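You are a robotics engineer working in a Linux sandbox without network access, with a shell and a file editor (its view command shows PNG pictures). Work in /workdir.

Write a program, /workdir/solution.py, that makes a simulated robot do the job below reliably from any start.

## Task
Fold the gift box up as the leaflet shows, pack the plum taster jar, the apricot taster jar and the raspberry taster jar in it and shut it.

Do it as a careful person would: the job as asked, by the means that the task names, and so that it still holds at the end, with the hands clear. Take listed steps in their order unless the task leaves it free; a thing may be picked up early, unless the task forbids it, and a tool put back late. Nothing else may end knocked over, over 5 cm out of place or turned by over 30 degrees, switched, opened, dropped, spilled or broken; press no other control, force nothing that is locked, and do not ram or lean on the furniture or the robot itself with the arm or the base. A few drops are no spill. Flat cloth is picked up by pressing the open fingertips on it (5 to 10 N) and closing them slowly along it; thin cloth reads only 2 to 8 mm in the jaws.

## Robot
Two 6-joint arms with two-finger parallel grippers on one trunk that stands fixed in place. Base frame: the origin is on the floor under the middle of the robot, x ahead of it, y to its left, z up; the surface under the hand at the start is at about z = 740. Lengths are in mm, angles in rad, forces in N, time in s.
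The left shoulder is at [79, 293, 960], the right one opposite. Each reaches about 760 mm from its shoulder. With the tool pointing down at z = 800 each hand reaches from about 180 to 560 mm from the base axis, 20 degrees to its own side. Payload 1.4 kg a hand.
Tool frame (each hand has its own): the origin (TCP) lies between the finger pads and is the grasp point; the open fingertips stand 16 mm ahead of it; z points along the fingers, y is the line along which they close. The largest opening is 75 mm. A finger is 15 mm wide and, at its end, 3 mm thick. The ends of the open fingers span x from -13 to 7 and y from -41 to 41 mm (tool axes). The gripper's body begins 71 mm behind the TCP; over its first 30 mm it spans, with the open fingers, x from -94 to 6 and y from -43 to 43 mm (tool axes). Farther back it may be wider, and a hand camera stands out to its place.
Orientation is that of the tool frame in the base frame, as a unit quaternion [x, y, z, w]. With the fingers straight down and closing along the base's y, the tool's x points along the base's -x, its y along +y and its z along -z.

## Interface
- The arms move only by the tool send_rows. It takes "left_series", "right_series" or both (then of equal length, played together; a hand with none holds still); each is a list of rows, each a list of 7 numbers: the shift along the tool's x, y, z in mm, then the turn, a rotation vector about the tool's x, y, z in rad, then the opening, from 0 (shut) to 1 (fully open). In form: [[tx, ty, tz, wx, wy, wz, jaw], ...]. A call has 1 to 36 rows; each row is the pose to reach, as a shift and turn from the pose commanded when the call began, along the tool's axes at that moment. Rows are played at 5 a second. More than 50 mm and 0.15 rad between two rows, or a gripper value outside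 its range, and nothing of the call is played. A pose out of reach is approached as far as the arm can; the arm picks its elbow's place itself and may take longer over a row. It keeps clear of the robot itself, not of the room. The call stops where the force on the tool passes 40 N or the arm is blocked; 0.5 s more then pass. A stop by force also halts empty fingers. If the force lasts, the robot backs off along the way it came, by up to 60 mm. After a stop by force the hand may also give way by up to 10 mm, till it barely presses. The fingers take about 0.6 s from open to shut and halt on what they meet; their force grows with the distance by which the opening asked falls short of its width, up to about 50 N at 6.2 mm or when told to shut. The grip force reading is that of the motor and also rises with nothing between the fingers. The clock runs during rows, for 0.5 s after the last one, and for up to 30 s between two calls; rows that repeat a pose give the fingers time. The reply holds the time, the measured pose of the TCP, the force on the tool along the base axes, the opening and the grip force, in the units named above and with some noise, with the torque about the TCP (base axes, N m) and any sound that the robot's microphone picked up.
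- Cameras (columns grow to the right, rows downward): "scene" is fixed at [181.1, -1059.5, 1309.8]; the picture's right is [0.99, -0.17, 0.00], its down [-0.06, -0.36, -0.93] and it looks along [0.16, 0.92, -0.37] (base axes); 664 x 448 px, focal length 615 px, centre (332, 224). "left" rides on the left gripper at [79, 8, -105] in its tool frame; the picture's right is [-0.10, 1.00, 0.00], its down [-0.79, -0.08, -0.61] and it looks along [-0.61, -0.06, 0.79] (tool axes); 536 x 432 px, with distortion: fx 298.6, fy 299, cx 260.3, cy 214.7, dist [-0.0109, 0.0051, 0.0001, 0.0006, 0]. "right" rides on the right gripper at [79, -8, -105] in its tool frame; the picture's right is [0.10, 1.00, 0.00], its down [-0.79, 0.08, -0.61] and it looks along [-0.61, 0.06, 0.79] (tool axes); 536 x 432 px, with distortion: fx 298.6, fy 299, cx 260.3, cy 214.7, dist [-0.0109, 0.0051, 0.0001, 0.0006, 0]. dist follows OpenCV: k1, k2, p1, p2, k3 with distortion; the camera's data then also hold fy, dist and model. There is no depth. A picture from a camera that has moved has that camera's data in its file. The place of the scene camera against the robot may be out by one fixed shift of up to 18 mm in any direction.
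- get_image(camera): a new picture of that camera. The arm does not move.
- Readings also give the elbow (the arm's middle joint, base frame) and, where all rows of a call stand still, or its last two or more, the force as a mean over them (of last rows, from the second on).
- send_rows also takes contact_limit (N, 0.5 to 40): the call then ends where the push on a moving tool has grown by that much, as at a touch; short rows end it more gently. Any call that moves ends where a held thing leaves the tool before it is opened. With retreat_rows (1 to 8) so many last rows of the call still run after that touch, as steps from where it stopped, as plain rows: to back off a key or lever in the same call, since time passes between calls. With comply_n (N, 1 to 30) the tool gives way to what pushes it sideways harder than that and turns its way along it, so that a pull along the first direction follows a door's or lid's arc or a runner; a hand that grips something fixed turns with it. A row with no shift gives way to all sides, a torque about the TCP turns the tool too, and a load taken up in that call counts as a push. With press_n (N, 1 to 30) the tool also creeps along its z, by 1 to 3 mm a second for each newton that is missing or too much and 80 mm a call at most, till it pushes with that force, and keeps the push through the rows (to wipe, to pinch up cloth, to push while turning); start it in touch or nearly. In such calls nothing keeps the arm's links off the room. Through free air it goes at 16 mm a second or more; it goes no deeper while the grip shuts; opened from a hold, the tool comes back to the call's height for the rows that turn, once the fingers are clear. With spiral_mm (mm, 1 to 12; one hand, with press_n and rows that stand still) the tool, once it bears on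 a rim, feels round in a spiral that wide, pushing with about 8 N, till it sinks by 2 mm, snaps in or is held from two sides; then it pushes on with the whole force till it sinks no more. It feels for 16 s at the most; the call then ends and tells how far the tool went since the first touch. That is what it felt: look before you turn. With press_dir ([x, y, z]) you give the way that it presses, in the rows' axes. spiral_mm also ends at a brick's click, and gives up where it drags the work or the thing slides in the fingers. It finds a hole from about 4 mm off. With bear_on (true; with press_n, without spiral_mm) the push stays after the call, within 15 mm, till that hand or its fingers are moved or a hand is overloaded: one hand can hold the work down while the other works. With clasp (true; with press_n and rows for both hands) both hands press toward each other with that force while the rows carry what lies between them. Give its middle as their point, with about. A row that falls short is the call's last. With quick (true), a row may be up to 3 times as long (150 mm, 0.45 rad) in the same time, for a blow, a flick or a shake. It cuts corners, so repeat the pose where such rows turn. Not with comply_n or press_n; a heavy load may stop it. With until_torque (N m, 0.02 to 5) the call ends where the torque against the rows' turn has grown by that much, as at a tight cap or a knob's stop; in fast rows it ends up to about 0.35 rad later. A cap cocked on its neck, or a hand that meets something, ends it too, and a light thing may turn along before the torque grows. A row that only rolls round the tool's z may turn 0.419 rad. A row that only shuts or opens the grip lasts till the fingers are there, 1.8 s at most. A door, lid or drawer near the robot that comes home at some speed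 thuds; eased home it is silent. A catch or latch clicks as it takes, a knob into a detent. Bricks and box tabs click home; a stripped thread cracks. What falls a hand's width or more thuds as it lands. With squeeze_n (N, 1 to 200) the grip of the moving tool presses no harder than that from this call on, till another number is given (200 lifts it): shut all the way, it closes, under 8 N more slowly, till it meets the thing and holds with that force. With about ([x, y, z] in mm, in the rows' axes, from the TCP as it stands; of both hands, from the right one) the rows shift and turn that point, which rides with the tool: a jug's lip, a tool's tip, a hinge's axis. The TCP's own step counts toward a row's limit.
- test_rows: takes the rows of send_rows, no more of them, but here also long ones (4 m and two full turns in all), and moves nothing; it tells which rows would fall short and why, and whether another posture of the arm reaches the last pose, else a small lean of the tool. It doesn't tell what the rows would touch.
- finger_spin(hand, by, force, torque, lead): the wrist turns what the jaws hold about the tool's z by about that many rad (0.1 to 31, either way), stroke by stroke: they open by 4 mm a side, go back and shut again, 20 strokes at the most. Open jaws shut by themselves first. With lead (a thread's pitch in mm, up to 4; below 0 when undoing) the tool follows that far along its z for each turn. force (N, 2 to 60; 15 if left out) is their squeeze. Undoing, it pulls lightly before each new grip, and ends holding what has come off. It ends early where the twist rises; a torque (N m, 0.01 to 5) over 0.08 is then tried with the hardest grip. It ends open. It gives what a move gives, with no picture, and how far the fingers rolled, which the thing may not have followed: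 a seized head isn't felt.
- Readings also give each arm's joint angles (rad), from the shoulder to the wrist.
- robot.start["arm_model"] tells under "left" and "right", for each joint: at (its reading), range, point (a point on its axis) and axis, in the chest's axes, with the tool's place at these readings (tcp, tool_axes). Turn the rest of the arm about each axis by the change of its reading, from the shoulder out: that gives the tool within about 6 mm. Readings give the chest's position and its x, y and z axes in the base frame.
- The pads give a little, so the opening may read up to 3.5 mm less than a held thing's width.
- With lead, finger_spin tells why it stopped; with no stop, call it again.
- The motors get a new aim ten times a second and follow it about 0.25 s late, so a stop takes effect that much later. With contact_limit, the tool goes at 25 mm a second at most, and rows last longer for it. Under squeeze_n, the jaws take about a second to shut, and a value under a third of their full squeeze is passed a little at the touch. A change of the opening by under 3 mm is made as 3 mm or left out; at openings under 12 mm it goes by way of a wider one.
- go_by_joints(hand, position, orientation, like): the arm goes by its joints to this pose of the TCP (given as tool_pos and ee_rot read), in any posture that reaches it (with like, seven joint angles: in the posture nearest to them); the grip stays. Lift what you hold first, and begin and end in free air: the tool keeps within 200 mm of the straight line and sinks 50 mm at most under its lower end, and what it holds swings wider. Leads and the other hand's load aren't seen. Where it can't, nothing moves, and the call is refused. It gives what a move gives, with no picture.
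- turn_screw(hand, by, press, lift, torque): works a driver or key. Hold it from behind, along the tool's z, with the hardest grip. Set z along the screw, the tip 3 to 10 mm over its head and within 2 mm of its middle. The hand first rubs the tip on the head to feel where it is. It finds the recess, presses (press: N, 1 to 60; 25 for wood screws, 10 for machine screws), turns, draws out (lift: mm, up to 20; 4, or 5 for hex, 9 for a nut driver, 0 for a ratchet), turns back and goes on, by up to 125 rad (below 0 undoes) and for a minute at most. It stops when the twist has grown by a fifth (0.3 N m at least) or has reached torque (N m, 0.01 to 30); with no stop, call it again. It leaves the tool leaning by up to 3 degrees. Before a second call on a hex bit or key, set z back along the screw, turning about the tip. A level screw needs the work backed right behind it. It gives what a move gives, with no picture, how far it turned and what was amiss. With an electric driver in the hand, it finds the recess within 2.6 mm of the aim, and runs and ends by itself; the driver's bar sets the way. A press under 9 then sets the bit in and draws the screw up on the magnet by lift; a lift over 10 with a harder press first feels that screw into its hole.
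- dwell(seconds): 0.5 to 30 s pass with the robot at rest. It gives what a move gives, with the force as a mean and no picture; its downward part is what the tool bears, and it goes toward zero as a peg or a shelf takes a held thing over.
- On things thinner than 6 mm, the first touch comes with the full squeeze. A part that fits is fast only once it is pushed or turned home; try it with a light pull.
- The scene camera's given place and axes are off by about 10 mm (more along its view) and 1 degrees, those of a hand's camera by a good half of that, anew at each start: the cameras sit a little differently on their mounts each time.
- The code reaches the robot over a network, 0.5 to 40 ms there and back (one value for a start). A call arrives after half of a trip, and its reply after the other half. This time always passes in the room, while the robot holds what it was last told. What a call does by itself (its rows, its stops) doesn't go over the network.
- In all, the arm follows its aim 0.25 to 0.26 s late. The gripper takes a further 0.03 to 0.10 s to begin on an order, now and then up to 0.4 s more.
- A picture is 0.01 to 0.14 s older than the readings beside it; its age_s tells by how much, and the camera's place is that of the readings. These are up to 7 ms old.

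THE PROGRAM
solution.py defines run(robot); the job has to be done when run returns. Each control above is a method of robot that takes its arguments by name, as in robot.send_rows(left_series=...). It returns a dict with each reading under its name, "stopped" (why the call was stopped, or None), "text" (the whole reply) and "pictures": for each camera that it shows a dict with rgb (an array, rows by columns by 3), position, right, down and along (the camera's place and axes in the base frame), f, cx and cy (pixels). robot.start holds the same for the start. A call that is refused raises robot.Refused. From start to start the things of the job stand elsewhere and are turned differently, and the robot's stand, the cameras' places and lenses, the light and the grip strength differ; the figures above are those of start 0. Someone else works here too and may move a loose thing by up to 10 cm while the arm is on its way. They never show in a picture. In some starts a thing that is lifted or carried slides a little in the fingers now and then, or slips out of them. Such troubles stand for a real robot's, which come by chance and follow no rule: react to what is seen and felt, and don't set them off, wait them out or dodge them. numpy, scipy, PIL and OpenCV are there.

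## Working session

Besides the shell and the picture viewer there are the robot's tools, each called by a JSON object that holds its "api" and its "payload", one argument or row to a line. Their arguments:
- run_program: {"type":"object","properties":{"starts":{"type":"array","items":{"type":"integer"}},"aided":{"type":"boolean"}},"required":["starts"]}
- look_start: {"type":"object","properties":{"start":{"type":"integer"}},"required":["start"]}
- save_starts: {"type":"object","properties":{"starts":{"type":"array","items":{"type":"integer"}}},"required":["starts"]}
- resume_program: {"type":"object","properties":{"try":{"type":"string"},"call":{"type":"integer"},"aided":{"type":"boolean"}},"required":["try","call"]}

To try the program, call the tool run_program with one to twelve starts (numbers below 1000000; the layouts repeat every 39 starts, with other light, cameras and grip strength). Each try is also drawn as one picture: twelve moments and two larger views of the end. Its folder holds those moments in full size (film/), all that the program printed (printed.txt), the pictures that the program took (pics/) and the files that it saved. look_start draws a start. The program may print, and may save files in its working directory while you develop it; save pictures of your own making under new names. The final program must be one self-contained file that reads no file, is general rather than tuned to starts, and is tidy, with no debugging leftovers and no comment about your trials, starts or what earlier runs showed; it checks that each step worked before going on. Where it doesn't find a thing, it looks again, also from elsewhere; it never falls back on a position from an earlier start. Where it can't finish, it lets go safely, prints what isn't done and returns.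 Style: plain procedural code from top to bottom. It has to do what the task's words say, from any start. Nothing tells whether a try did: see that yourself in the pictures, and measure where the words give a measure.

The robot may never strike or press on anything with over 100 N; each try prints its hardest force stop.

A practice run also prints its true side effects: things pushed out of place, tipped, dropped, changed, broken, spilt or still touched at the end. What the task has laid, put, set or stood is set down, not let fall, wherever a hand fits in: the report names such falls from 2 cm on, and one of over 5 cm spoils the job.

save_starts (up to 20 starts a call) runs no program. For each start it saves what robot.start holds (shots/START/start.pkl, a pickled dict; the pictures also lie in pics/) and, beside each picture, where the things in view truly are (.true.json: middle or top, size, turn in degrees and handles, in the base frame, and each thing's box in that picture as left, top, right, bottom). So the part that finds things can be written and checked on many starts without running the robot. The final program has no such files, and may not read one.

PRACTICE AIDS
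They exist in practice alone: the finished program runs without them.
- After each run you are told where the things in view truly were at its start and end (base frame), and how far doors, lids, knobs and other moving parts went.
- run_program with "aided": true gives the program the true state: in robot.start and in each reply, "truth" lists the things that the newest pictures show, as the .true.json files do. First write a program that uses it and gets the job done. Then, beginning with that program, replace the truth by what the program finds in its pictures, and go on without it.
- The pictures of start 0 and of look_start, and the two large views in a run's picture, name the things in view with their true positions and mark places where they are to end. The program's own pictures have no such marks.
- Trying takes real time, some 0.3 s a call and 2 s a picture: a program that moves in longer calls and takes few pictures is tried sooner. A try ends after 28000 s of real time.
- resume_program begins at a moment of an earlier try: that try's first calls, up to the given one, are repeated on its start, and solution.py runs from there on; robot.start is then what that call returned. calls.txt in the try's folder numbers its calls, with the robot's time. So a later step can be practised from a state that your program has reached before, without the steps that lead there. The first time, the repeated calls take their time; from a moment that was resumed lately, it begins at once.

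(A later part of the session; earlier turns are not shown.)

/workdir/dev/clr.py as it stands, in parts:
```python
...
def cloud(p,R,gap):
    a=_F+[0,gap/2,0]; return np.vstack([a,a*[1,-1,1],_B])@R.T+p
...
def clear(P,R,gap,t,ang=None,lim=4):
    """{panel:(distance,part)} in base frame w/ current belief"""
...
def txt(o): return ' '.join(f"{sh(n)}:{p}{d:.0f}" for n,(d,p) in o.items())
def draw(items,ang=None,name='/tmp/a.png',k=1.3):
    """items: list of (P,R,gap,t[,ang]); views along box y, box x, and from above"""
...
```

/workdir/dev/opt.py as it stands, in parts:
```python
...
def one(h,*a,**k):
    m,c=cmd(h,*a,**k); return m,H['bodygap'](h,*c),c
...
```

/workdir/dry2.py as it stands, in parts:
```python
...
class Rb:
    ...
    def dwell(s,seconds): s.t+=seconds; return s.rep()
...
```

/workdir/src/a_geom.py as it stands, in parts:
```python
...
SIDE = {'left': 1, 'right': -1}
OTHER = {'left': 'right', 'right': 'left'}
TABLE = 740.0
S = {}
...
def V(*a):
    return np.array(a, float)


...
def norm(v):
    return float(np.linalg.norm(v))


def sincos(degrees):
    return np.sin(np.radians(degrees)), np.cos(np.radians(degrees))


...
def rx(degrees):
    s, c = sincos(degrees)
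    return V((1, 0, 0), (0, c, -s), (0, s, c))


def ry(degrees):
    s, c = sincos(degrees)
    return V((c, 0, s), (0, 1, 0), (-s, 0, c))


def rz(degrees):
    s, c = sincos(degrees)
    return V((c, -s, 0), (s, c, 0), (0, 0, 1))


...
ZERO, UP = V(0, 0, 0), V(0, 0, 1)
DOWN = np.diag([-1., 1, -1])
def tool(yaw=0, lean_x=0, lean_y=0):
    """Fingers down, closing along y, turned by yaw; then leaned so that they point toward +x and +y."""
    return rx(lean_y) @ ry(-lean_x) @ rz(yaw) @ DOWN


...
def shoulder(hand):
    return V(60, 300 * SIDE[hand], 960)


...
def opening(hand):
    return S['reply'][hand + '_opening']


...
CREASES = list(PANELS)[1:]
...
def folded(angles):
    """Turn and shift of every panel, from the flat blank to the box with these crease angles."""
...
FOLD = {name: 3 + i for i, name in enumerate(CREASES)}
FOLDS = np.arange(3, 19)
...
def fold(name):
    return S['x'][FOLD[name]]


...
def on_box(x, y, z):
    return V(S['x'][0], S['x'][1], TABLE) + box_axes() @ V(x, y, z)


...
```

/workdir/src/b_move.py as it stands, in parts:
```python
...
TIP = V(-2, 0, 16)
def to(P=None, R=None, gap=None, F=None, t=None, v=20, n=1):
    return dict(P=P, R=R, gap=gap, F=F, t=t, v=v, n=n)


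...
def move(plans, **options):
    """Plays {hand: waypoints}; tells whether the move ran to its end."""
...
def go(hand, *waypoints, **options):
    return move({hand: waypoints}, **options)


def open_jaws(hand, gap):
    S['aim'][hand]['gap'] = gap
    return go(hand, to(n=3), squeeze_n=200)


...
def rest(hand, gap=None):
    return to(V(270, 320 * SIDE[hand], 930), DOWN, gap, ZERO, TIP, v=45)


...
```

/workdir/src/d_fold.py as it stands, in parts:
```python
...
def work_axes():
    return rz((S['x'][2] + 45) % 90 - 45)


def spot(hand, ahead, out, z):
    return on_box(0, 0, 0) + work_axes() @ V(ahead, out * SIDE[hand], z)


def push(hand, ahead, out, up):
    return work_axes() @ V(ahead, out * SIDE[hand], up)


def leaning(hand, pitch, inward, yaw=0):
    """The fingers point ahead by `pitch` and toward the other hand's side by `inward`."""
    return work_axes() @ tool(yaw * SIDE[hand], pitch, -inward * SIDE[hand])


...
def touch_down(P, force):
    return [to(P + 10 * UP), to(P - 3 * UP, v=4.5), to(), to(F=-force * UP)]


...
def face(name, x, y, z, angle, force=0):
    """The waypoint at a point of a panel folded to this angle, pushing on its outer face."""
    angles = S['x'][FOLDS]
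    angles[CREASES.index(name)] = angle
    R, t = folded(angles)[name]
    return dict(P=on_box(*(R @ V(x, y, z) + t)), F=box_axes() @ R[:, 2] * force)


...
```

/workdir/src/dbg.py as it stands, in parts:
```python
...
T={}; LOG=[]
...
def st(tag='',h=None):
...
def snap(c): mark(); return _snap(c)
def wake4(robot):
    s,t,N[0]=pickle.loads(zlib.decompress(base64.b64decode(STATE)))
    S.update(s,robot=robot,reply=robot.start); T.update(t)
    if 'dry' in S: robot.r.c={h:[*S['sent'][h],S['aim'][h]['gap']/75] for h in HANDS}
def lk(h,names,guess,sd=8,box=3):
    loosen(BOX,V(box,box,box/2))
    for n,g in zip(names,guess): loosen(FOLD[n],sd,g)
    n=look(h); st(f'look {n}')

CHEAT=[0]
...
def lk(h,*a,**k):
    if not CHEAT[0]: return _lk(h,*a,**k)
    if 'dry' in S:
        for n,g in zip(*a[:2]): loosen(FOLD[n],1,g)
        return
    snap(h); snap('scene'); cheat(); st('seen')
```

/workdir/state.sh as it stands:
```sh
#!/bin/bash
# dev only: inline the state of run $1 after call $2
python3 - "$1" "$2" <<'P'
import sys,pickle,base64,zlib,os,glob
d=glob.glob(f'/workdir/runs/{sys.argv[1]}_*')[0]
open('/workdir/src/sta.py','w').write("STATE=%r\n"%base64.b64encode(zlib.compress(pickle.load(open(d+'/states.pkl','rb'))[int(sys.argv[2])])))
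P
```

View /workdir/runs/051_start10/film.png

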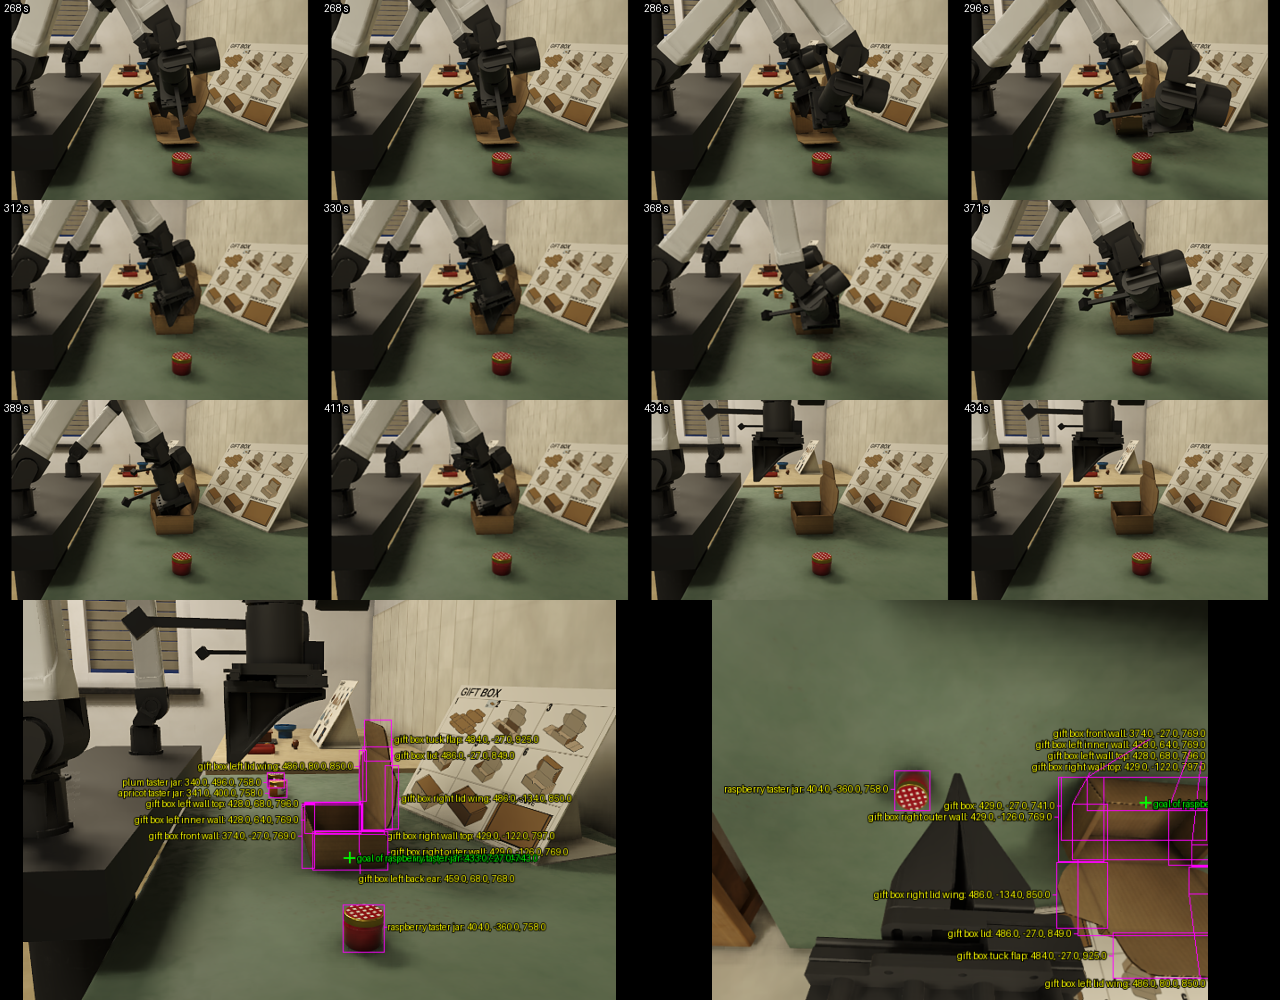

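```bash
cd /workdir
cat dev/opt.py dev/clr.py dev/geo.py; cat dev/prep.py; cat dry2.py
```

```text
"""static two-hand checks. import via exec"""
import numpy as np,pickle,itertools
G={}
for f in ['a_geom','b_move','d_fold']: exec(open(f'/workdir/src/{f}.py').read(),G)
H={}
for f in ['base','arm','geo']: exec(open(f'/workdir/dev/{f}.py').read(),H)
globals().update({k:v for k,v in G.items() if not k.startswith('__')}); first_belief()
def cmd(h,P,R,F=ZERO,t=TIP,gap=0,**k):
    q=step_joints(h,dict(P=P,R=R,t=t)); m0=min((q-Q_MIN).min(),(Q_MAX-q).min())
    qc=q+jacobian(h,q,P).T@F/1000/STIFFNESS; m=min(m0,(qc-Q_MIN).min(),(Q_MAX-qc).min())
    return m,(*chain(h,np.clip(qc,Q_MIN,Q_MAX))[:2],gap/75)
def one(h,*a,**k):
    m,c=cmd(h,*a,**k); return m,H['bodygap'](h,*c),c
def two(cl,cr): return H['armgap'](cl,cr)[0]

exec(open('/workdir/dev/clr.py').read())
"""gripper vs box clearance. needs G (solution globals)"""
import numpy as np,cv2
def _cloud():
    F=[];Fp=[]
    for z in list(np.arange(16.6,-20,-3))+list(np.arange(-24,-72,-6)):
        th=np.interp(-z,[-16.6,-13,-2,9.5,30,50,71],[3.4,5.6,7.7,10,19.1,27.5,27.5]); xs=np.interp(-z,[-16.6,-13,20.5,71],[-1,-6.2,-31.7,-70]); xe=np.interp(-z,[-16.6,-10],[4,7])
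        for x in np.linspace(xs,xe,max(2,int((xe-xs)/5)+1)):
            for t in (0,th*np.interp(x,[xs,xe-8],[.35,1]) if xe-8>xs else th): F.append((x,t,z)); Fp.append('tip' if z>0 else 'fing')
    B=[];Bp=[]
    for x in np.linspace(-94,6,13):
        for y in np.linspace(-43,43,11):
            for z in (-71,-86,-101): B.append((x,y,z)); Bp.append('body')
    for z in np.arange(-110,-230,-12):
        for a in np.arange(0,6.28,.35): B.append((-44+34*np.cos(a),34*np.sin(a),z)); Bp.append('wrist')
    for x in np.arange(10,70,8): B.append((x,0,-110)); Bp.append('cam')
    for x in (-15,0,15):
        for y in (-20,0,20):
            for z in (-15,0,13): B.append((82+x,y,-110+z)); Bp.append('cam')
    return np.array(F),np.array(B),np.array([p+'+' for p in Fp]+[p+'-' for p in Fp]+Bp)
_F,_B,PARTS=_cloud()
def cloud(p,R,gap):
    a=_F+[0,gap/2,0]; return np.vstack([a,a*[1,-1,1],_B])@R.T+p
_SD={}
for _n,_o in G['OUTLINES'].items():
    _m=np.zeros((1200,1200),np.uint8); cv2.fillPoly(_m,[np.round(_o[:,:2]+600).astype(np.int32)],1); _SD[_n]=cv2.distanceTransform(1-_m,cv2.DIST_L2,5)
def clear(P,R,gap,t,ang=None,lim=4):
    """{panel:(distance,part)} in base frame w/ current belief"""
    x=G['S']['x']; a=x[G['FOLDS']].copy()
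    for k,v in (ang or {}).items():
        for i,n in enumerate(G['CREASES']):
            if n==k or n.split(' ',1)[-1]==k: a[i]=v
    c=G['in_box'](cloud(P-R@t,R,gap)); out={}
    for n,(M,s) in G['folded'](a).items():
        q=(c-s)@M; i=np.clip(np.round(q[:,:2]+600).astype(int),0,1199); e=_SD[n][i[:,1],i[:,0]]
        d=np.hypot(e,q[:,2]-1.5)-1.5; k=d.argmin()
        if d[k]<lim: out[n]=(round(float(d[k]),1),str(PARTS[k]))
    k=c[:,2].argmin()
    if c[k,2]<lim: out['table']=(round(float(c[k,2]),1),str(PARTS[k]))
    return out
def sh(n): return ''.join(w[0] for w in n.split()) if ' ' in n else n
def txt(o): return ' '.join(f"{sh(n)}:{p}{d:.0f}" for n,(d,p) in o.items())
def draw(items,ang=None,name='/tmp/a.png',k=1.3):
    """items: list of (P,R,gap,t[,ang]); views along box y, box x, and from above"""
    rows=[]
    for it in items:
        a=G['S']['x'][G['FOLDS']].copy()
        for kk,v in {**(ang or {}),**(it[4] if len(it)>4 else {})}.items():
            for i,n in enumerate(G['CREASES']):
                if n==kk or n.split(' ',1)[-1]==kk: a[i]=v
        c=G['in_box'](cloud(it[0]-it[1]@it[3],it[1],it[2])); ims=[]
        for i,j,o in ((0,2,(200,300)),(1,2,(200,300)),(0,1,(200,190))):
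            im=np.full((320,400,3),255,np.uint8); f=lambda P:np.round(np.c_[P[:,i]*k*.7+o[0],o[1]-P[:,j]*k*.7]).astype(np.int32)
            for n,(M,s) in G['folded'](a).items(): cv2.polylines(im,[f((G['OUTLINES'][n]+[0,0,1.5])@M.T+s)],False,(0,90,180),1,cv2.LINE_AA)
            for u in f(c): cv2.circle(im,tuple(u.tolist()),1,(40,40,40),-1)
            ims.append(im)
        rows.append(np.hstack(ims))
    cv2.imwrite(name,np.vstack(rows))
_fi,_js,_X=pickle.load(open('/workdir/dev/spheres.pkl','rb'))
def balls(h,p,R,j):
    q=ik(h,p,R); _,_,pts,_=chain(h,q)
    R3=_rz(q[0])@_ry(q[1]+q[2]-np.pi/2); R4=R3@_ry(q[3]-np.pi/2); R5=R4@_rx(q[4])
    o=np.array([pts[3],pts[4],pts[4],p])[_fi]; A=np.array([R3,R4,R5,R])[_fi]
    c=_X[:,:3].copy(); c[:,1]+=37.5*j*_js; c[:,1]*=np.where(_js==0,SIDE[h],1)
    return o+np.einsum('sij,sj->si',A,c)
def armgap(l,r):
    a,b=balls('left',*l),balls('right',*r)
    d=np.linalg.norm(a[:,None]-b[None],axis=-1)-_X[:,3][:,None]-_X[:,3][None]
    return d.min(),np.unravel_index(d.argmin(),d.shape)
def bodygap(h,p,R,j):
    c=balls(h,p,R,j); dx=c[:,0]-157; dz=np.maximum(c[:,2]-872,779-c[:,2])
    return (np.where((dx>0)|(dz>0),np.hypot(np.maximum(dx,0),np.maximum(dz,0)),np.maximum(dx,dz))-_X[:,3]).min()
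def V(*a): return np.array(a,float)
def shoulder(h): return V(60,300*SIDE[h])
def azim(h,P): d=np.array(P[:2])-shoulder(h); return np.degrees(np.arctan2(d[1],d[0]))
def away(h,P): return np.linalg.norm(np.array(P[:2])-shoulder(h))
def rest(h,j=None): return wp(V(270,320*SIDE[h],920),ori(0),j,Z3,(0,0,15),v=45)
def jars():
    return {n:V(*t['centre'][:2]) for n,t in S['T'].items() if 'jar' in n and 'goal' not in n}
def pick(h,xy,yaw,pitch):
    R=ori(yaw,pitch); P=V(*xy,762); t=(0,0,0)
    mv(h,wp(P+[0,0,75],R,1,Z3,t,v=45),wp(P+[0,0,15],v=20),wp(P,v=8))
    r=mv(h,wp(j=0,n=2),wp(n=3),squeeze_n=30); print('picked',r[h+'_opening'],at(h))
    return r[h+'_opening']>35
def park(h,xy,to):
    pitch=np.clip((away(h,xy)-450)/4,0,40)
    pick(h,xy,azim(h,xy) if pitch else 0,pitch)
    P=at(h); R=ori(azim(h,to) if pitch else 0,pitch)
    mv(h,wp(P+[0,0,50],F=(0,0,1)),wp(V(*to,P[2]+50),R,v=40),wp(V(*to,P[2]+8)),wp(V(*to,P[2]),v=4),wp(F=(0,0,-2)))
    mv(h,wp(j=1,n=4,F=Z3),wp(V(*to,P[2]+70)),squeeze_n=200)
def park_all():
    J=jars()
    for n in sorted(J,key=lambda n:-abs(J[n][1])):
        xy=J[n]; h='left' if xy[1]>-40 else 'right'
        if abs(xy[1])>335 and away(h,xy)<450: continue
        spots=[V(x,y*SIDE[h]) for x in (340,440) for y in (400,500)]
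        to=next(s for s in spots if all(np.linalg.norm(s-J[m])>95 for m in J if m!=n))
        park(h,xy,to); J[n]=to
    move(left=rest('left'),right=rest('right'))
def rot2(a): return rz(a)[:2,:2]
HUB=V(0,50)
def between(a,b,u):
    yaw=a[2]+u*((b[2]-a[2]+180)%360-180); hub=(1-u)*(a[:2]+rot2(a[2])@HUB)+u*(b[:2]+rot2(b[2])@HUB)
    return np.r_[hub-rot2(yaw)@HUB,yaw]
def place(pose,p): return pose[:2]+rot2(pose[2])@p
SPOTS=[V(x,y) for x in (-120,-70,0,70,120) for y in (-80,-30,30,80,170)]+[V(x,0) for x in (-190,-150,150,190)]+[V(x,y) for x in (-55,0,55) for y in (130,235)]
def drag_tool(h,P):
    pitch=np.clip((away(h,P)-420)/4,0,35)
    return rx(-12*SIDE[h])@ori(azim(h,P)/2,pitch)
def drag_score(a,b,pl,pr):
    s=1e9
    for u in (0,.25,.5,.75,1):
        q=between(a,b,u); L,Rr=place(q,pl),place(q,pr)
        s=min(s,550-away('left',L),550-away('right',Rr),min(L[0],Rr[0])-280,(L[1]-Rr[1]-130)/2,np.linalg.norm(L-Rr)-170,L[1]+60,60-Rr[1])
    return s
def drag(a,b,pl,pr,N=5):
    pts={'left':pl,'right':pr}; w={}
    for h,p in pts.items():
        P=V(*place(a,p),743); w[h]=[wp(P+[0,0,70],drag_tool(h,P),0,Z3,(0,0,15),v=45)]
    move(**w)
    for h,p in pts.items():
        P=V(*place(a,p),743); w[h]=[wp(P+[0,0,10],v=20),wp(P,v=5),wp(F=(0,0,-N))]
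    move(**w)
    n=int(max(np.linalg.norm(place(a,p)-place(b,p)) for p in pts.values())/10)+2
    for h,p in pts.items():
        path=[V(*place(between(a,b,u),p),743) for u in np.linspace(0,1,n+1)]; w[h]=[]
        for P0,P in zip(path,path[1:]):
            d=P-P0; w[h].append(wp(P,drag_tool(h,P),F=V(0,0,-N)+.33*N*d/max(np.linalg.norm(d),3),v=99))
        w[h]+=[wp(n=2),wp(F=Z3,n=2),wp(P+[0,0,70],v=25)]
    move(**w)
def pose():
    b=S['T']['gift box']; return V(*b['centre'][:2],b['yaw'])
def bring(goal,spots=SPOTS):
    for k in range(6):
        a=pose(); print('pose',a)
        if np.linalg.norm(a[:2]-goal[:2])<10 and abs((a[2]-goal[2]+180)%360-180)<4: break
        for f in (1,.7,.5,.35,.2):
            b=between(a,goal,f)
            s,i,j=max((drag_score(a,b,p,q),i,j) for i,p in enumerate(spots) for j,q in enumerate(spots))
            if s>0: break
        print('drag',f,round(s),spots[i],spots[j],b); drag(a,b,spots[i],spots[j])
        if 'dry' in S: S['T']['gift box'].update(centre=[*b[:2],741],yaw=b[2])
def begin(robot):
    cinit(robot)
    for h in HANDS: w=rest(h); cjoints(h,w['P'],w['R'])
    pic('scene')
"""dry run of solution.py: checks reach and self collision of every row. args: START [x y yaw]"""
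import sys,pickle,json,numpy as np,traceback,os
G={}; exec(compile(open('/workdir/solution.py').read(),'solution.py','exec'),G)
H={}
for f in ['base','arm','geo']: exec(open(f'/workdir/dev/{f}.py').read(),H)
from scipy.spatial.transform import Rotation as Rot
s=int(sys.argv[1]); st=pickle.load(open(f'/workdir/shots/{s}/start.pkl','rb')); T={}
for c in ['scene','left','right']:
    for t in json.load(open(f'/workdir/shots/{s}/pics/000_{c}.true.json'))['things']: T[t['name']]=t
if len(sys.argv)>4: T['gift box'].update(centre=[float(sys.argv[2]),float(sys.argv[3]),741],yaw=float(sys.argv[4]))
st['truth']=list(T.values())
class Rb:
    Refused=Exception
    def __init__(s):
        s.start=st; s.t=0; s.usedes=False; s.c={h:[np.array(st[h+'_tool_pos'],float),Rot.from_quat(st[h+'_ee_rot']).as_matrix(),1] for h in ('left','right')}
    def rep(s):
        r=dict(st); r['stopped']=None; r['time']=s.t
        for h,(p,R,j) in s.c.items():
            d=G['S'].get('aim',{}).get(h)
            if d and s.usedes: p,R=d['P']-d['R']@d['t'],d['R']
            r[h+'_tool_pos']=p; r[h+'_ee_rot']=Rot.from_matrix(R).as_quat(); r[h+'_opening']=75*j
        return r
    def check(s,w):
        for h,(p,R,j) in s.c.items():
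            m=H['margin'](h,p,R); 
            if m<w.get(h+' lim',9):
                w[h+' lim']=m
                if m>-1: q=H['ik'](h,p,R); w['_'+h]=np.round(q,2)
            if m==-1: return
            w[h+' body']=min(w.get(h+' body',999),H['bodygap'](h,p,R,j))
        g,k=H['armgap'](s.c['left'],s.c['right'])
        if g<w.get('gap',999): w['gap']=g; w['_pair']=tuple(map(int,k))
    def tell(s,w):
        bad={k:round(float(v),2) for k,v in w.items() if k[0]!='_' and v<(.1 if 'lim' in k else 15)}
        if bad: print('   !!',[(f.name,f.lineno) for f in traceback.extract_stack() if f.filename=='solution.py' and f.name not in('run','move','go')][:3],bad,w.get('_pair') if 'gap' in bad else '',*[w.get('_'+h,'').__repr__() for h in s.c if h+' lim' in bad])
    def send_rows(s,left_series=None,right_series=None,**k):
        c0={h:list(v) for h,v in s.c.items()}; w={}; n=len(left_series or right_series); s.t+=n/5+.5
        for i in range(n):
            for h,a in (('left',left_series),('right',right_series)):
                if a: p,R,_=c0[h]; s.c[h]=[p+R@a[i][:3],R@Rot.from_rotvec(a[i][3:6]).as_matrix(),a[i][6]]
            s.check(w)
        s.tell(w); s.usedes=True; return s.rep()
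    def go_by_joints(s,hand,position,orientation,**k):
        s.c[hand][:2]=[np.array(position),Rot.from_quat(orientation).as_matrix()]; w={}; s.check(w); s.tell(w); s.usedes=False; s.t+=2; return s.rep()
    def get_image(s,camera): return s.rep()
    def dwell(s,seconds): s.t+=seconds; return s.rep()
exec(open('/workdir/dev/clr.py').read())
_cm=G['commands']
def commands(hand,wps):
    seen={}
    for i,s_ in enumerate(G['steps'](G['S']['aim'][hand],[dict(w,v=min(w['v'],6)) for w in wps])):
        for n,v in clear(s_['P'],s_['R'],s_['gap'],s_['t'],lim=3).items():
            if n!='table' or v[1][:3]!='tip': seen.setdefault(n,set()).add(v[1])
    if seen and '-c' in sys.argv: print('  touch',[(f.name,f.lineno) for f in traceback.extract_stack() if f.filename=='solution.py' and f.name not in('run','move','go','<dictcomp>')][:2],hand[0],' '.join(sh(n)+':'+','.join(sorted(p)) for n,p in seen.items()))
    return _cm(hand,wps)
G['commands']=commands
G['S']['dry']=1; G['st']=lambda *a,**k:None
os.chdir('/tmp'); r=Rb(); G['run'](r); np.set_printoptions(precision=2); print('time',round(r.t))
```

```bash
cd /workdir; cat > /tmp/o1.py <<'E'
exec(open('/workdir/dev/opt.py').read())
np.set_printoptions(precision=2,suppress=True)
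S['x'][:3]=428,-27,-90
for n in CREASES:
    if n.split()[-1] in('front','back','ear','outer','top','inner'): S['x'][FOLD[n]]=90
S['x'][FOLD['tuck']]=13
items=[]
for h in ('left',):
  for out in (52,0,-52):
    for yaw in (-90,0):
      for pitch in (0,8,16,25):
        for ah in (0,-6):
          P=spot(h,ah,out,34); R=leaning(h,pitch,0,yaw)
          m,b,c=one(h,P,R,t=ZERO,gap=52)
          print(h,out,yaw,pitch,ah,round(m,2),txt(clear(P,R,52,ZERO,lim=12)))
h='left'
draw([(spot(h,-3,52,34),leaning(h,6,0,-90),52,ZERO),(spot(h,-3,-52,34),leaning(h,6,0,-90),52,ZERO)])
E
python3 /tmp/o1.py
```

```text
left 52 -90 0 0 0.52 front:fing-10 back:fing+10 lid:fing+-1 tuck:wrist9
left 52 -90 0 -6 0.54 front:fing-4 lid:fing+5
left 52 -90 8 0 0.73 base:tip-10 front:fing-4 lid:fing+7
left 52 -90 8 -6 0.75 base:tip-10 front:fing--0
left 52 -90 16 0 0.92 base:tip-7 front:fing--1 table:tip-10
left 52 -90 16 -6 0.94 base:tip-7 front:fing--1 table:tip-10
left 52 -90 25 0 1.09 base:tip-4 front:fing--1 table:tip-6
left 52 -90 25 -6 1.11 base:tip-4 front:fing--1 table:tip-6
left 52 0 0 0 0.46 lid:fing+-0 tuck:wrist-1 lfe:fing+6 lbe:fing+7 lw:fing+-0 lo:fing+3 lt:fing+-0 li:fing+-2
left 52 0 0 -6 0.51 lid:body-1 tuck:wrist-1 lfe:fing+4 lbe:fing+9 lw:body-1 lo:fing+3 lt:fing+-0 li:fing+-2
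left 52 0 8 0 0.7 lid:wrist-1 tuck:wrist-2 lfe:fing+5 lbe:fing+7 lw:body-1 lo:fing+2 lt:fing+-1 li:fing+-2
left 52 0 8 -6 0.73 lid:wrist-2 tuck:wrist-1 lfe:fing+4 lbe:fing+9 lw:body0 lo:fing+2 lt:fing+-1 li:fing+-2
left 52 0 16 0 0.9 lid:body-1 tuck:body6 lfe:fing+4 lbe:fing+8 lw:body-1 lo:fing+2 lt:fing+-1 li:fing+-2
left 52 0 16 -6 0.93 lid:body-0 tuck:body4 lfe:fing+2 lbe:fing+10 lw:body-0 lo:fing+2 lt:fing+-1 li:fing+-2
left 52 0 25 0 1.1 lid:body-0 tuck:body9 lfe:fing+2 lbe:fing+8 lw:body-0 lo:fing+1 lt:fing+-1 li:fing+-2
left 52 0 25 -6 1.12 lid:body3 lfe:fing+1 lbe:fing+10 lw:body3 lo:fing+1 lt:fing+-1 li:fing+-2
left 0 -90 0 0 0.1 front:fing-10 back:fing+10 lid:fing+-1 tuck:wrist9 rw:body10
left 0 -90 0 -6 0.17 front:fing-5 lid:fing+5
left 0 -90 8 0 0.42 base:tip-10 front:fing-5 lid:fing+7
left 0 -90 8 -6 0.46 base:tip-10 front:fing-1
left 0 -90 16 0 0.63 base:tip-7 front:fing-1 table:tip-10
left 0 -90 16 -6 0.66 base:tip-7 front:fing--1 table:tip-10
left 0 -90 25 0 0.82 base:tip-4 front:fing--1 table:tip-6
left 0 -90 25 -6 0.84 base:tip-4 front:fing--1 table:tip-6
left 0 0 0 0 0.03 lid:fing+-0 tuck:wrist-1
left 0 0 0 -6 0.12 lid:body-1 tuck:wrist-1
left 0 0 8 0 0.41 lid:wrist-1 tuck:wrist-2
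left 0 0 8 -6 0.46 lid:wrist-2 tuck:wrist-1
left 0 0 16 0 0.65 lid:body-1 tuck:body6
left 0 0 16 -6 0.69 lid:body-0 tuck:body4
left 0 0 25 0 0.86 lid:body-0 tuck:body9
left 0 0 25 -6 0.89 lid:body3
left -52 -90 0 0 -0.31 front:fing-10 back:fing+10 lid:fing+-1 rfe:fing-8 rbe:fing+8 rw:fing+8 ro:fing+9 rt:fing+4 ri:fing+4
left -52 -90 0 -6 -0.31 front:fing-4 lid:fing+5 rfe:fing-8 rbe:fing+8 ro:fing+9 rt:fing+4 ri:fing+4
left -52 -90 8 0 -0.31 base:tip-10 front:fing-4 lid:fing+7 rfe:fing-5 rbe:fing+11 ro:fing-6 rt:fing-1 ri:fing-2
left -52 -90 8 -6 -0.31 base:tip-10 front:fing--0 rfe:fing-5 ro:fing-6 rt:fing-1 ri:fing-2
left -52 -90 16 0 0.17 base:tip-7 front:fing--1 rfe:fing-2 ro:fing-3 rt:fing--0 ri:fing--1 table:tip-10
left -52 -90 16 -6 0.23 base:tip-7 front:fing--1 rfe:fing-2 ro:fing-3 rt:fing--0 ri:fing--1 table:tip-10
left -52 -90 25 0 0.45 base:tip-4 front:fing--1 rfe:fing--1 ro:fing-0 rt:fing--1 ri:fing--1 table:tip-6
left -52 -90 25 -6 0.48 base:tip-4 front:fing--1 rfe:fing--1 ro:fing-0 rt:fing--1 ri:fing--1 table:tip-6
left -52 0 0 0 -0.31 lid:fing+-0 tuck:wrist-1 rfe:fing-6 rbe:fing-7 rw:fing--0 ro:fing-3 rt:fing--0 ri:fing--2
left -52 0 0 -6 -0.31 lid:body-1 tuck:wrist-1 rfe:fing-4 rbe:fing-9 rw:body-1 ro:fing-3 rt:fing--0 ri:fing--2
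left -52 0 8 0 -0.31 lid:wrist-1 tuck:wrist-2 rfe:fing-5 rbe:fing-7 rw:body-1 ro:fing-2 rt:fing--1 ri:fing--2
left -52 0 8 -6 -0.14 lid:wrist-2 tuck:wrist-1 rfe:fing-4 rbe:fing-9 rw:body0 ro:fing-2 rt:fing--1 ri:fing--2
left -52 0 16 0 0.27 lid:body-1 tuck:body6 rfe:fing-4 rbe:fing-8 rw:body-1 ro:fing-2 rt:fing--1 ri:fing--2
left -52 0 16 -6 0.32 lid:body-0 tuck:body4 rfe:fing-2 rbe:fing-10 rw:body-0 ro:fing-2 rt:fing--1 ri:fing--2
left -52 0 25 0 0.55 lid:body-0 tuck:body9 rfe:fing-2 rbe:fing-8 rw:body-0 ro:fing-1 rt:fing--1 ri:fing--2
left -52 0 25 -6 0.59 lid:body3 rfe:fing--0 rbe:fing-10 rw:body3 ro:fing-1 rt:fing--1 ri:fing--2
```

View /tmp/a.png

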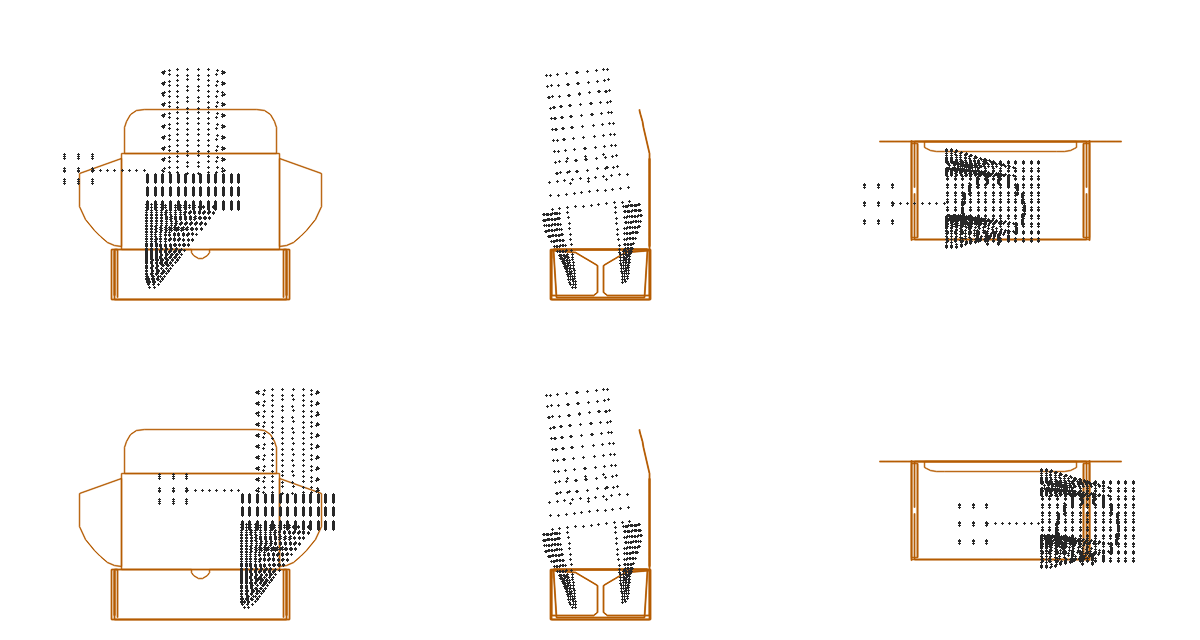

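```bash
cd /workdir; cat > /tmp/o1.py <<'E'
exec(open('/workdir/dev/opt.py').read())
np.set_printoptions(precision=2,suppress=True)
S['x'][:3]=428,-27,-90
for n in CREASES:
    if n.split()[-1] in('front','back','ear','outer','top','inner'): S['x'][FOLD[n]]=90
S['x'][FOLD['tuck']]=13
h='left'
def sc(ah,out,yaw,pitch,lean,jars,z=36):
    P=spot(h,ah,out,z); R=work_axes()@rx(lean)@rz(yaw)@tool(0,pitch)
    m,b,c=one(h,P,R,t=ZERO,gap=53)
    if m<.2: return -9,''
    o={}
    for dz in (0,25,50,80):
        for k,v in clear(P+dz*UP,R,53,ZERO,lim=30).items():
            if k not in('base','table') and v[0]<o.get(k,(99,))[0]: o[k]=v
    pts=cloud(P,R,53)
    for i,j in enumerate(jars):
        d=pts-spot(h,*j,0); o[f'j{i}']=(np.hypot(np.maximum(np.hypot(d[:,0],d[:,1])-21.5,0),np.maximum(d[:,2]-40,0)).min(),'')
    return min(v[0] for v in o.values()),f'{m:.2f} '+txt({k:v for k,v in o.items() if v[0]<14})
for name,outs,ahs,jars in (('side',(46,52),(-8,-4,0,4,8),[]),('mid',(0,),(-20,-10,-5,0),[(0,52)])):
    res=[(*sc(ah,out,yaw,pitch,0,jars),ah,out,yaw,pitch) for ah in ahs for out in outs for yaw in (-90,-75,-60,-45,-30,-15,0) for pitch in (0,10,20,30,40)]
    res.sort(reverse=True)
    print(name); [print(r) for r in res[:10]]
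E
python3 /tmp/o1.py
```

```text
side
(2.0, '0.94 front:fing-2 back:fing+9 lid:fing+3 tuck:body2 lfe:fing-12 lbe:fing+12 lw:fing+2 lt:fing+8 li:fing+8', -4, 52, -90, 40)
(2.0, '0.94 front:fing-2 back:fing+9 lid:fing+2 tuck:fing+2 lw:fing+2 lt:fing+13 li:fing+13', -4, 46, -90, 40)
(1.9, '0.75 front:fing-2 lid:fing+6 tuck:fing+2', -8, 52, -90, 10)
(1.9, '0.74 front:fing-2 lid:fing+6 tuck:fing+2', -8, 46, -90, 10)
(1.6, '0.93 front:fing-2 lid:fing+6 tuck:fing+3 lw:fing+8', -8, 52, -90, 20)
(1.6, '0.92 front:fing-2 lid:fing+6 tuck:fing+3 lw:fing+13', -8, 46, -90, 20)
(1.6, '0.55 front:fing-3 lid:fing+6 tuck:fing+2', -8, 52, -90, 0)
(1.6, '0.53 front:fing-3 lid:fing+6 tuck:fing+2', -8, 46, -90, 0)
(0.5, '1.20 tuck:body7 lfe:fing+4 lo:fing+6 lt:fing+0 li:fing+0', -8, 46, 0, 30)
(0.5, '1.18 lid:body11 tuck:body3 lfe:fing+5 lw:body11 lo:fing+6 lt:fing+0 li:fing+0', -4, 46, 0, 30)
mid
(2.8, '0.21 front:fing-3 lid:fing+8 tuck:fing+4', -10, 0, -90, 0)
(np.float64(2.039856913379186), '1.05 front:fing+11 j0:2', -20, 0, 0, 30)
(np.float64(1.753210003791693), '0.85 lid:body8 tuck:body3 j0:2', -20, 0, 0, 20)
(np.float64(1.6893037547694334), '1.02 front:fing+5 j0:2', -20, 0, 0, 40)
(1.6, '0.98 front:fing-2 back:fing+9 lid:fing+4 tuck:fing+2', -5, 0, -90, 40)
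(0.9, '0.94 front:fing-2 back:fing+11 lid:fing+4 tuck:fing+1', -5, 0, -90, 30)
(0.8, '0.55 front:fing-1 lid:fing+8 tuck:fing+4', -10, 0, -90, 10)
(np.float64(0.31475946471159943), '1.13 front:fing-1 tuck:body9 j0:0', -20, 0, -15, 30)
(0.1, '1.18 front:fing-0 j0:0', -20, 0, -15, 40)
(np.float64(0.0), '1.20 front:fing-10 tuck:body6 j0:0', 0, 0, -15, 40)
```

```bash
cd /workdir; cat > /tmp/o1.py <<'E'
exec(open('/workdir/dev/opt.py').read())
np.set_printoptions(precision=2,suppress=True)
S['x'][:3]=428,-27,-90
for n in CREASES:
    if n.split()[-1] in('front','back','ear','outer','top','inner','wing'): S['x'][FOLD[n]]=90
for h in ('left','right'):
  s=SIDE[h]
  for out in (20,55):
    for lean in (0,20,35,50):
      for yaw in (-90,):
        row=[]
        for th in (13,35,60,80,100,115):
          w=face('tuck',-s*out,213.7+24,1.5,th); R=work_axes()@ry(-th)@tool(yaw*s,0,-lean*s)
          m,b,c=one(h,w['P'],R,t=V(-5,0,3),gap=3); o=clear(w['P'],R,3,V(-5,0,3),{'tuck':th},lim=8); o.pop('tuck',0)
          row.append(f'{m:.2f}/{b:.0f} {txt(o)}')
        print(h,out,lean,' | '.join(row))
print('V')
for h in ('left','right'):
  s=SIDE[h]
  for out in (0,30,50):
    for lean in (0,20,35):
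        row=[]
        for ah,z,pitch in ((60,150,-20),(50,150,0),(10,130,0),(-20,100,0),(-25,80,26),(-40,50,20)):
          R=work_axes()@ry(-pitch)@tool(-90*s,0,-lean*s)
          m,b,c=one(h,spot(h,ah,out,z),R,gap=70); row.append(f'{m:.2f}')
        print(h,out,lean,' | '.join(row))
E
python3 /tmp/o1.py
```

```text
left 20 0 -0.31/191  | 0.74/224  | 0.76/163  | 0.58/80  | -0.21/46 lid:tip-8 | -0.60/67 lid:tip-6
left 20 20 0.54/257 lid:tip-6 | 1.08/220 lid:tip+6 | 0.91/150 lid:tip+6 | 0.40/67 lid:tip-7 | -0.27/37 lid:tip-6 | -0.59/55 front:body6 lid:tip-4
left 20 35 0.83/258 lid:tip-6 | 1.02/218 lid:tip-6 | 0.80/144 lid:tip-6 | 0.26/68 lid:tip-6 | -0.30/43 lid:tip-5 | -0.58/59 front:body5 lid:tip-3
left 20 50 0.88/257 lid:tip+6 | 0.99/218 lid:tip+6 | 0.73/139 lid:tip+7 | 0.18/78 lid:tip-7 | -0.30/59 lid:tip-6 lw:body7 | -0.53/73 front:body5 lid:tip-4 lw:body2
left 55 0 0.20/244  | 0.89/224  | 0.80/160  | 0.58/76  | -0.29/43 lid:tip-8 | -0.68/64 lid:tip-6
left 55 20 0.64/257 lid:tip-6 | 1.03/220 lid:tip+6 | 0.83/148 lid:tip+6 | 0.32/65 lid:tip-7 | -0.36/34 lid:tip-6 lw:fing-8 | -0.67/52 front:body5 lid:tip-4 lw:fing-3
left 55 35 0.88/258 lid:tip-6 | 0.97/218 lid:tip-6 | 0.70/142 lid:tip-6 | 0.20/65 lid:tip-6 lw:fing-7 | -0.39/39 lid:tip-5 lw:fing--1 | -0.67/55 front:body5 lid:tip-3 lw:fing--1
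left 55 50 0.83/257 lid:tip+6 | 0.94/218 lid:tip+6 | 0.65/138 lid:tip+7 | 0.13/75 lid:tip-7 lw:fing-4 | -0.38/56 lid:tip-6 lw:fing--1 | -0.62/70 front:body5 lid:tip-4 lfe:body7 lw:fing--1 lo:body7 lt:body6 li:body6
right 20 0 0.29/255  | 0.94/224  | 0.82/159  | 0.52/74  | -0.34/42 lid:tip+8 | -0.72/62 lid:tip+6
right 20 20 0.65/257 lid:tip+6 | 1.00/220 lid:tip-6 | 0.77/147 lid:tip-6 | 0.28/63 lid:tip+7 | -0.41/32 lid:tip+6 | -0.72/50 front:body6 lid:tip+4
right 20 35 0.88/258 lid:tip+6 | 0.94/218 lid:tip+6 | 0.65/141 lid:tip+6 | 0.16/64 lid:tip+6 | -0.44/37 lid:tip+5 | -0.72/54 front:body5 lid:tip+3
right 20 50 0.81/257 lid:tip-6 | 0.90/218 lid:tip-6 | 0.61/137 lid:tip-7 | 0.10/74 lid:tip+7 | -0.42/54 lid:tip+6 rw:body7 | -0.66/68 front:body5 lid:tip+4 rw:body2
right 55 0 0.39/255  | 1.01/224  | 0.87/156  | 0.43/71  | -0.41/38 lid:tip+8 | -0.79/59 lid:tip+6
right 55 20 0.68/257 lid:tip+6 | 0.94/220 lid:tip-6 | 0.67/144 lid:tip-6 | 0.21/60 lid:tip+7 | -0.49/28 lid:tip+6 rw:fing+8 | -0.80/46 front:body5 lid:tip+4 rw:fing+3
right 55 35 0.86/258 lid:tip+6 | 0.87/218 lid:tip+6 | 0.57/140 lid:tip+6 | 0.11/61 lid:tip+6 rw:fing+7 | -0.52/34 lid:tip+5 rw:fing+-1 | -0.80/50 front:body5 lid:tip+3 rw:fing+-1
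right 55 50 0.77/257 lid:tip-6 | 0.83/218 lid:tip-6 | 0.55/137 lid:tip-7 | 0.06/71 lid:tip+7 rw:fing+4 | -0.49/51 lid:tip+6 rw:fing+-1 | -0.74/66 front:body5 lid:tip+4 rfe:body7 rw:fing+-1 ro:body7 rt:body6 ri:body6
V
left 0 0 -0.35 | -0.31 | -0.31 | 0.09 | 0.88 | 0.86
left 0 20 -0.31 | -0.31 | 0.45 | 0.66 | 1.18 | 1.19
left 0 35 -0.31 | 0.47 | 0.80 | 0.99 | 0.96 | 0.96
left 30 0 -0.37 | -0.31 | -0.19 | 0.28 | 0.96 | 0.94
left 30 20 -0.31 | 0.16 | 0.51 | 0.70 | 1.07 | 1.08
left 30 35 -0.31 | 0.58 | 0.80 | 0.99 | 0.87 | 0.87
left 50 0 -0.38 | -0.31 | 0.10 | 0.34 | 1.01 | 0.99
left 50 20 -0.31 | 0.29 | 0.54 | 0.72 | 1.00 | 1.01
left 50 35 -0.31 | 0.60 | 0.80 | 0.98 | 0.81 | 0.82
right 0 0 -0.38 | -0.31 | 0.12 | 0.35 | 1.02 | 1.00
right 0 20 -0.31 | 0.32 | 0.54 | 0.72 | 0.99 | 0.99
right 0 35 -0.31 | 0.60 | 0.80 | 0.98 | 0.80 | 0.81
right 30 0 -0.39 | -0.31 | 0.22 | 0.42 | 1.09 | 1.07
right 30 20 -0.31 | 0.36 | 0.56 | 0.74 | 0.89 | 0.90
right 30 35 -0.31 | 0.60 | 0.78 | 0.96 | 0.73 | 0.74
right 50 0 -0.40 | -0.01 | 0.27 | 0.46 | 1.12 | 1.11
right 50 20 -0.31 | 0.38 | 0.57 | 0.75 | 0.84 | 0.85
right 50 35 -0.31 | 0.58 | 0.77 | 0.94 | 0.69 | 0.70
```

```bash
cd /workdir; cat > src/f_lid.py <<'E'


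# ---------------------------------------------------------------- the jars

GRIP_HEIGHT = 35


def bearing(hand, xy):
    d = xy[:2] - shoulder(hand)[:2]
    return np.degrees(np.arctan2(d[1], d[0])), norm(d)


def pick(hand, xy, pitch):
    P, R = V(*xy, TABLE + GRIP_HEIGHT), rz(bearing(hand, xy)[0]) @ tool(0, pitch)
    go(hand, to(P + 70 * UP, R, 75, ZERO, ZERO, v=45), to(P + 12 * UP), to(P, v=6), to())
    go(hand, to(gap=0, n=2), to(n=3), squeeze_n=30); st('picked', hand)
    return opening(hand) > 35


def pack(hand, xy, out):
    pick(hand, xy, 15)
    R = leaning(hand, 0, 15, -90)
    go(hand, to(S['aim'][hand]['P'] + 12 * UP, F=UP), to(spot(hand, -14, 210, GRIP_HEIGHT + 15), R, v=35),
       to(spot(hand, -14, 150, 112), v=35), to(spot(hand, -14, out, 112), v=35), to(spot(hand, -9, out, 70)),
       to(spot(hand, -5, out, GRIP_HEIGHT + 10), v=10), to(spot(hand, -5, out, GRIP_HEIGHT + 2), v=4), to(F=-2 * UP), to()); st('down', hand)
    go(hand, to(F=ZERO))
    open_jaws(hand, 51); st('open', hand)
    go(hand, to(spot(hand, -8, out, 65), v=12), to(spot(hand, -18, out, 110)), to(spot(hand, -25, 190, 130), v=45))


# ---------------------------------------------------------------- the lid

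def hold_jar(hand):
    R = leaning(hand, 22, 18, -90)
    go(hand, to(spot(hand, -60, 150, 150), R, 0, ZERO, TIP, v=45), to(spot(hand, -40, 56, 120), v=45),
       to(spot(hand, -10, 52, 62)), *touch_down(spot(hand, -5, 52, 40), 15))


def leave_jar(hand):
    return [to(F=ZERO), to(spot(hand, -10, 52, 62)), to(spot(hand, -40, 56, 120), v=35), to(spot(hand, -60, 150, 150), v=45), rest(hand)]


def fold_wing(hand):
    name, s = f'{hand} wing', SIDE[hand]

    def sweep(a, force):
        return to(**face(name, -s * np.interp(a, (30, 90), (124, 120)), 156, -6, a, force),
                  R=work_axes() @ tool(-90 * s, np.interp(a, (0, 100, 170), (0, 13, 30)), -s * np.interp(a, (40, 110), (55, 45))))

    P = face(name, -s * 124, 156, -24, fold(name))['P']
    go(hand, to(P + push(hand, -60, 120, 20), sweep(0, 0)['R'], 0, ZERO, TIP, v=45), to(P + push(hand, 0, 60, 10), v=35), to(P),
       *[sweep(a, 2.8) for a in range(-10, 171, 15)], to(n=2)); st('wing', hand)
    go(hand, *[sweep(a, 0) for a in (145, 125, 105, 85, 65)], to(spot(hand, 0, 190, 110), v=35))
    lk(hand, [name], [88])


def on_tuck(hand, lid, tuck, r, z=1.5):
    angles = S['x'][FOLDS]
    angles[[CREASES.index('lid'), CREASES.index('tuck')]] = lid, tuck
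    R, t = folded(angles)['tuck']
    return on_box(*(R @ V(-20 * SIDE[hand], 213.7 + r, z) + t))


def crease_tuck(hand):
    def grip(tuck, r=27, lid=0, **more):
        return to(on_tuck(hand, lid, tuck, r), leaning(hand, 0, 0) @ DOWN @ ry(-tuck - lid) @ tool(-90 * SIDE[hand], 0, -20 * SIDE[hand]), **more)

    start = fold('tuck')
    go(hand, to(spot(hand, -20, 150, 250), grip(start)['R'], 40, ZERO, V(-5, 0, 3), v=45), grip(start, 85, v=35), grip(start), to())
    go(hand, to(gap=0, n=4), squeeze_n=30); st('pinch', hand)
    go(hand, to(F=-4 * UP), *[grip(a, lid=-3) for a in range(25, 86, 10)], to(n=2)); st('folded', hand)
    go(hand, *[grip(a) for a in (70, 55, 42)], to(F=ZERO))
    open_jaws(hand, 30)
    go(hand, grip(42, 85)); lk(hand, ['lid', 'tuck'], [0, 40])


def shut_lid(hand):
    def straddle(lid, tuck, pitch, gap, force, r=37, z=-1, **more):
        s, c = sincos(lid + tuck)
        return to(on_tuck(hand, lid, tuck, r, z), work_axes() @ ry(-pitch) @ tool(-90 * SIDE[hand], 0, -30 * SIDE[hand]), gap,
                  push(hand, -c, 0, -s) * force, TIP + V(0, -SIDE[hand] * gap / 2, 0), **more)

    start = fold('tuck')
    go(hand, straddle(0, start, 0, 65, 0, z=-30), straddle(0, start, 0, 65, 0), straddle(6, 60, 0, 65, 2), straddle(14, 78, 0, 62, 3.5)); st('78', hand)
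    go(hand, straddle(24, 92, 0, 56, 4), straddle(34, 104, 3, 48, 3)); st('104', hand)
    go(hand, straddle(44, 114, 12, 43, 1.5), straddle(54, 118, 23, 41, 0), to()); st('118', hand); lk(hand, [], []) if 0 else snap('scene')
    go(hand, straddle(60, 118, 29, 41, 0, v=5), straddle(68, 116, 34, 41, 0, v=5), to()); st('in', hand); snap('scene')
    go(hand, to(t=TIP + V(0, SIDE[hand] * 20.5, 0)), to(spot(hand, -14, 20, 78), gap=60, F=-3 * UP, t=TIP + V(0, SIDE[hand] * 30, 0), n=3),
       to(spot(hand, -20, 20, 57), work_axes() @ ry(-15) @ tool(-90 * SIDE[hand], 0, -30 * SIDE[hand]), v=5), to(F=-10 * UP), to(n=3)); st('shut', hand); snap('scene')
    go(hand, to(F=ZERO), to(spot(hand, -30, 40, 130))); st('left', hand)
    go(hand, rest(hand)); S['robot'].dwell(seconds=3); snap('scene'); st('end')
E
cat > src/x10.py <<'E'
def job(robot):
    wake4(robot); CHEAT[0]=1
    snap('scene')
    for n,h,out in (('plum','left',54),('apricot','left',0),('raspberry','right',54)):
        xy=V(*T[n+' taster jar']['centre'][:2])
        if 'dry' in S: xy=V(380,450*SIDE[h])
        pack(h,xy,out); lk(h,[],[]); print([T[m+' taster jar']['centre'] for m in ('plum','apricot','raspberry')])
        go(h,rest(h))
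    for h in ('right','left'):
        o=OTHER[h]
        hold_jar(o); st('hold',o); fold_wing(h); move({h:[rest(h)],o:leave_jar(o)})
    crease_tuck('right'); shut_lid('right')
E
./state.sh 051 202; ./mk2 d_fold e_side f_lid dbg sta x10; python3 dry2.py 10 429 -27 -90 -c
```

```text
[[291.0, 211.0, 758.0], [475.0, 266.0, 758.0], [398.0, -356.0, 758.0]]
[[291.0, 211.0, 758.0], [475.0, 266.0, 758.0], [398.0, -356.0, 758.0]]
[[291.0, 211.0, 758.0], [475.0, 266.0, 758.0], [398.0, -356.0, 758.0]]
  touch [('job', 1002), ('fold_wing', 829)] r rw:fing+,tip+,tip-
   !! [('job', 1002), ('fold_wing', 829), ('f', 889)] {'right lim': 0.05}  array([-0.3,  0.7,  1.6,  1.2,  0.9,  2. ])
  touch [('job', 1002), ('fold_wing', 829)] l lw:fing-,tip+,tip-
  touch [('job', 1003), ('crease_tuck', 848)] r tuck:fing-
  touch [('job', 1003), ('crease_tuck', 849)] r tuck:fing-,tip+,tip-
  touch [('job', 1003), ('crease_tuck', 851)] r tuck:fing-
  touch [('job', 1003), ('crease_tuck', 852)] r tuck:tip-
  touch [('job', 1003), ('shut_lid', 862)] r tuck:fing+,tip+,tip- lid:tip-
   !! [('job', 1003), ('shut_lid', 862), ('f', 889)] {'right lim': 0.08}  array([0.4, 0.9, 0.6, 1.3, 0.5, 1.1])
  touch [('job', 1003), ('shut_lid', 863)] r lid:fing-,tip- tuck:fing-
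  touch [('job', 1003), ('shut_lid', 864)] r tuck:fing-
  touch [('job', 1003), ('shut_lid', 866)] r front:tip+
time 137
```

```bash
cd /workdir; python3 - <<'E'
s=open('src/f_lid.py').read()
s=s.replace("R=work_axes() @ tool(-90 * s, np.interp(a, (0, 100, 170), (0, 13, 30))","R=work_axes() @ tool(-85 * s, np.interp(a, (0, 100, 170), (5, 13, 30))")
s=s.replace("leaning(hand, 0, 0) @ DOWN @ ry","work_axes() @ ry")
s=s.replace("straddle(0, start, 0, 65, 0, z=-30), straddle(0, start, 0, 65, 0), straddle(6, 60, 0, 65, 2), straddle(14, 78, 0, 62, 3.5)","straddle(0, start, 10, 65, 0, z=-30), straddle(0, start, 10, 65, 0), straddle(6, 60, 8, 65, 2), straddle(14, 78, 4, 62, 3.5)")
s=s.replace("straddle(24, 92, 0, 56, 4)","straddle(24, 92, 2, 56, 4)").replace("lk(hand, [], []) if 0 else ","")
open('src/f_lid.py','w').write(s)
E
./mk2 d_fold e_side f_lid dbg sta x10; python3 dry2.py 10 429 -27 -90
```

```text
[[291.0, 211.0, 758.0], [475.0, 266.0, 758.0], [398.0, -356.0, 758.0]]
[[291.0, 211.0, 758.0], [475.0, 266.0, 758.0], [398.0, -356.0, 758.0]]
[[291.0, 211.0, 758.0], [475.0, 266.0, 758.0], [398.0, -356.0, 758.0]]
time 137
```

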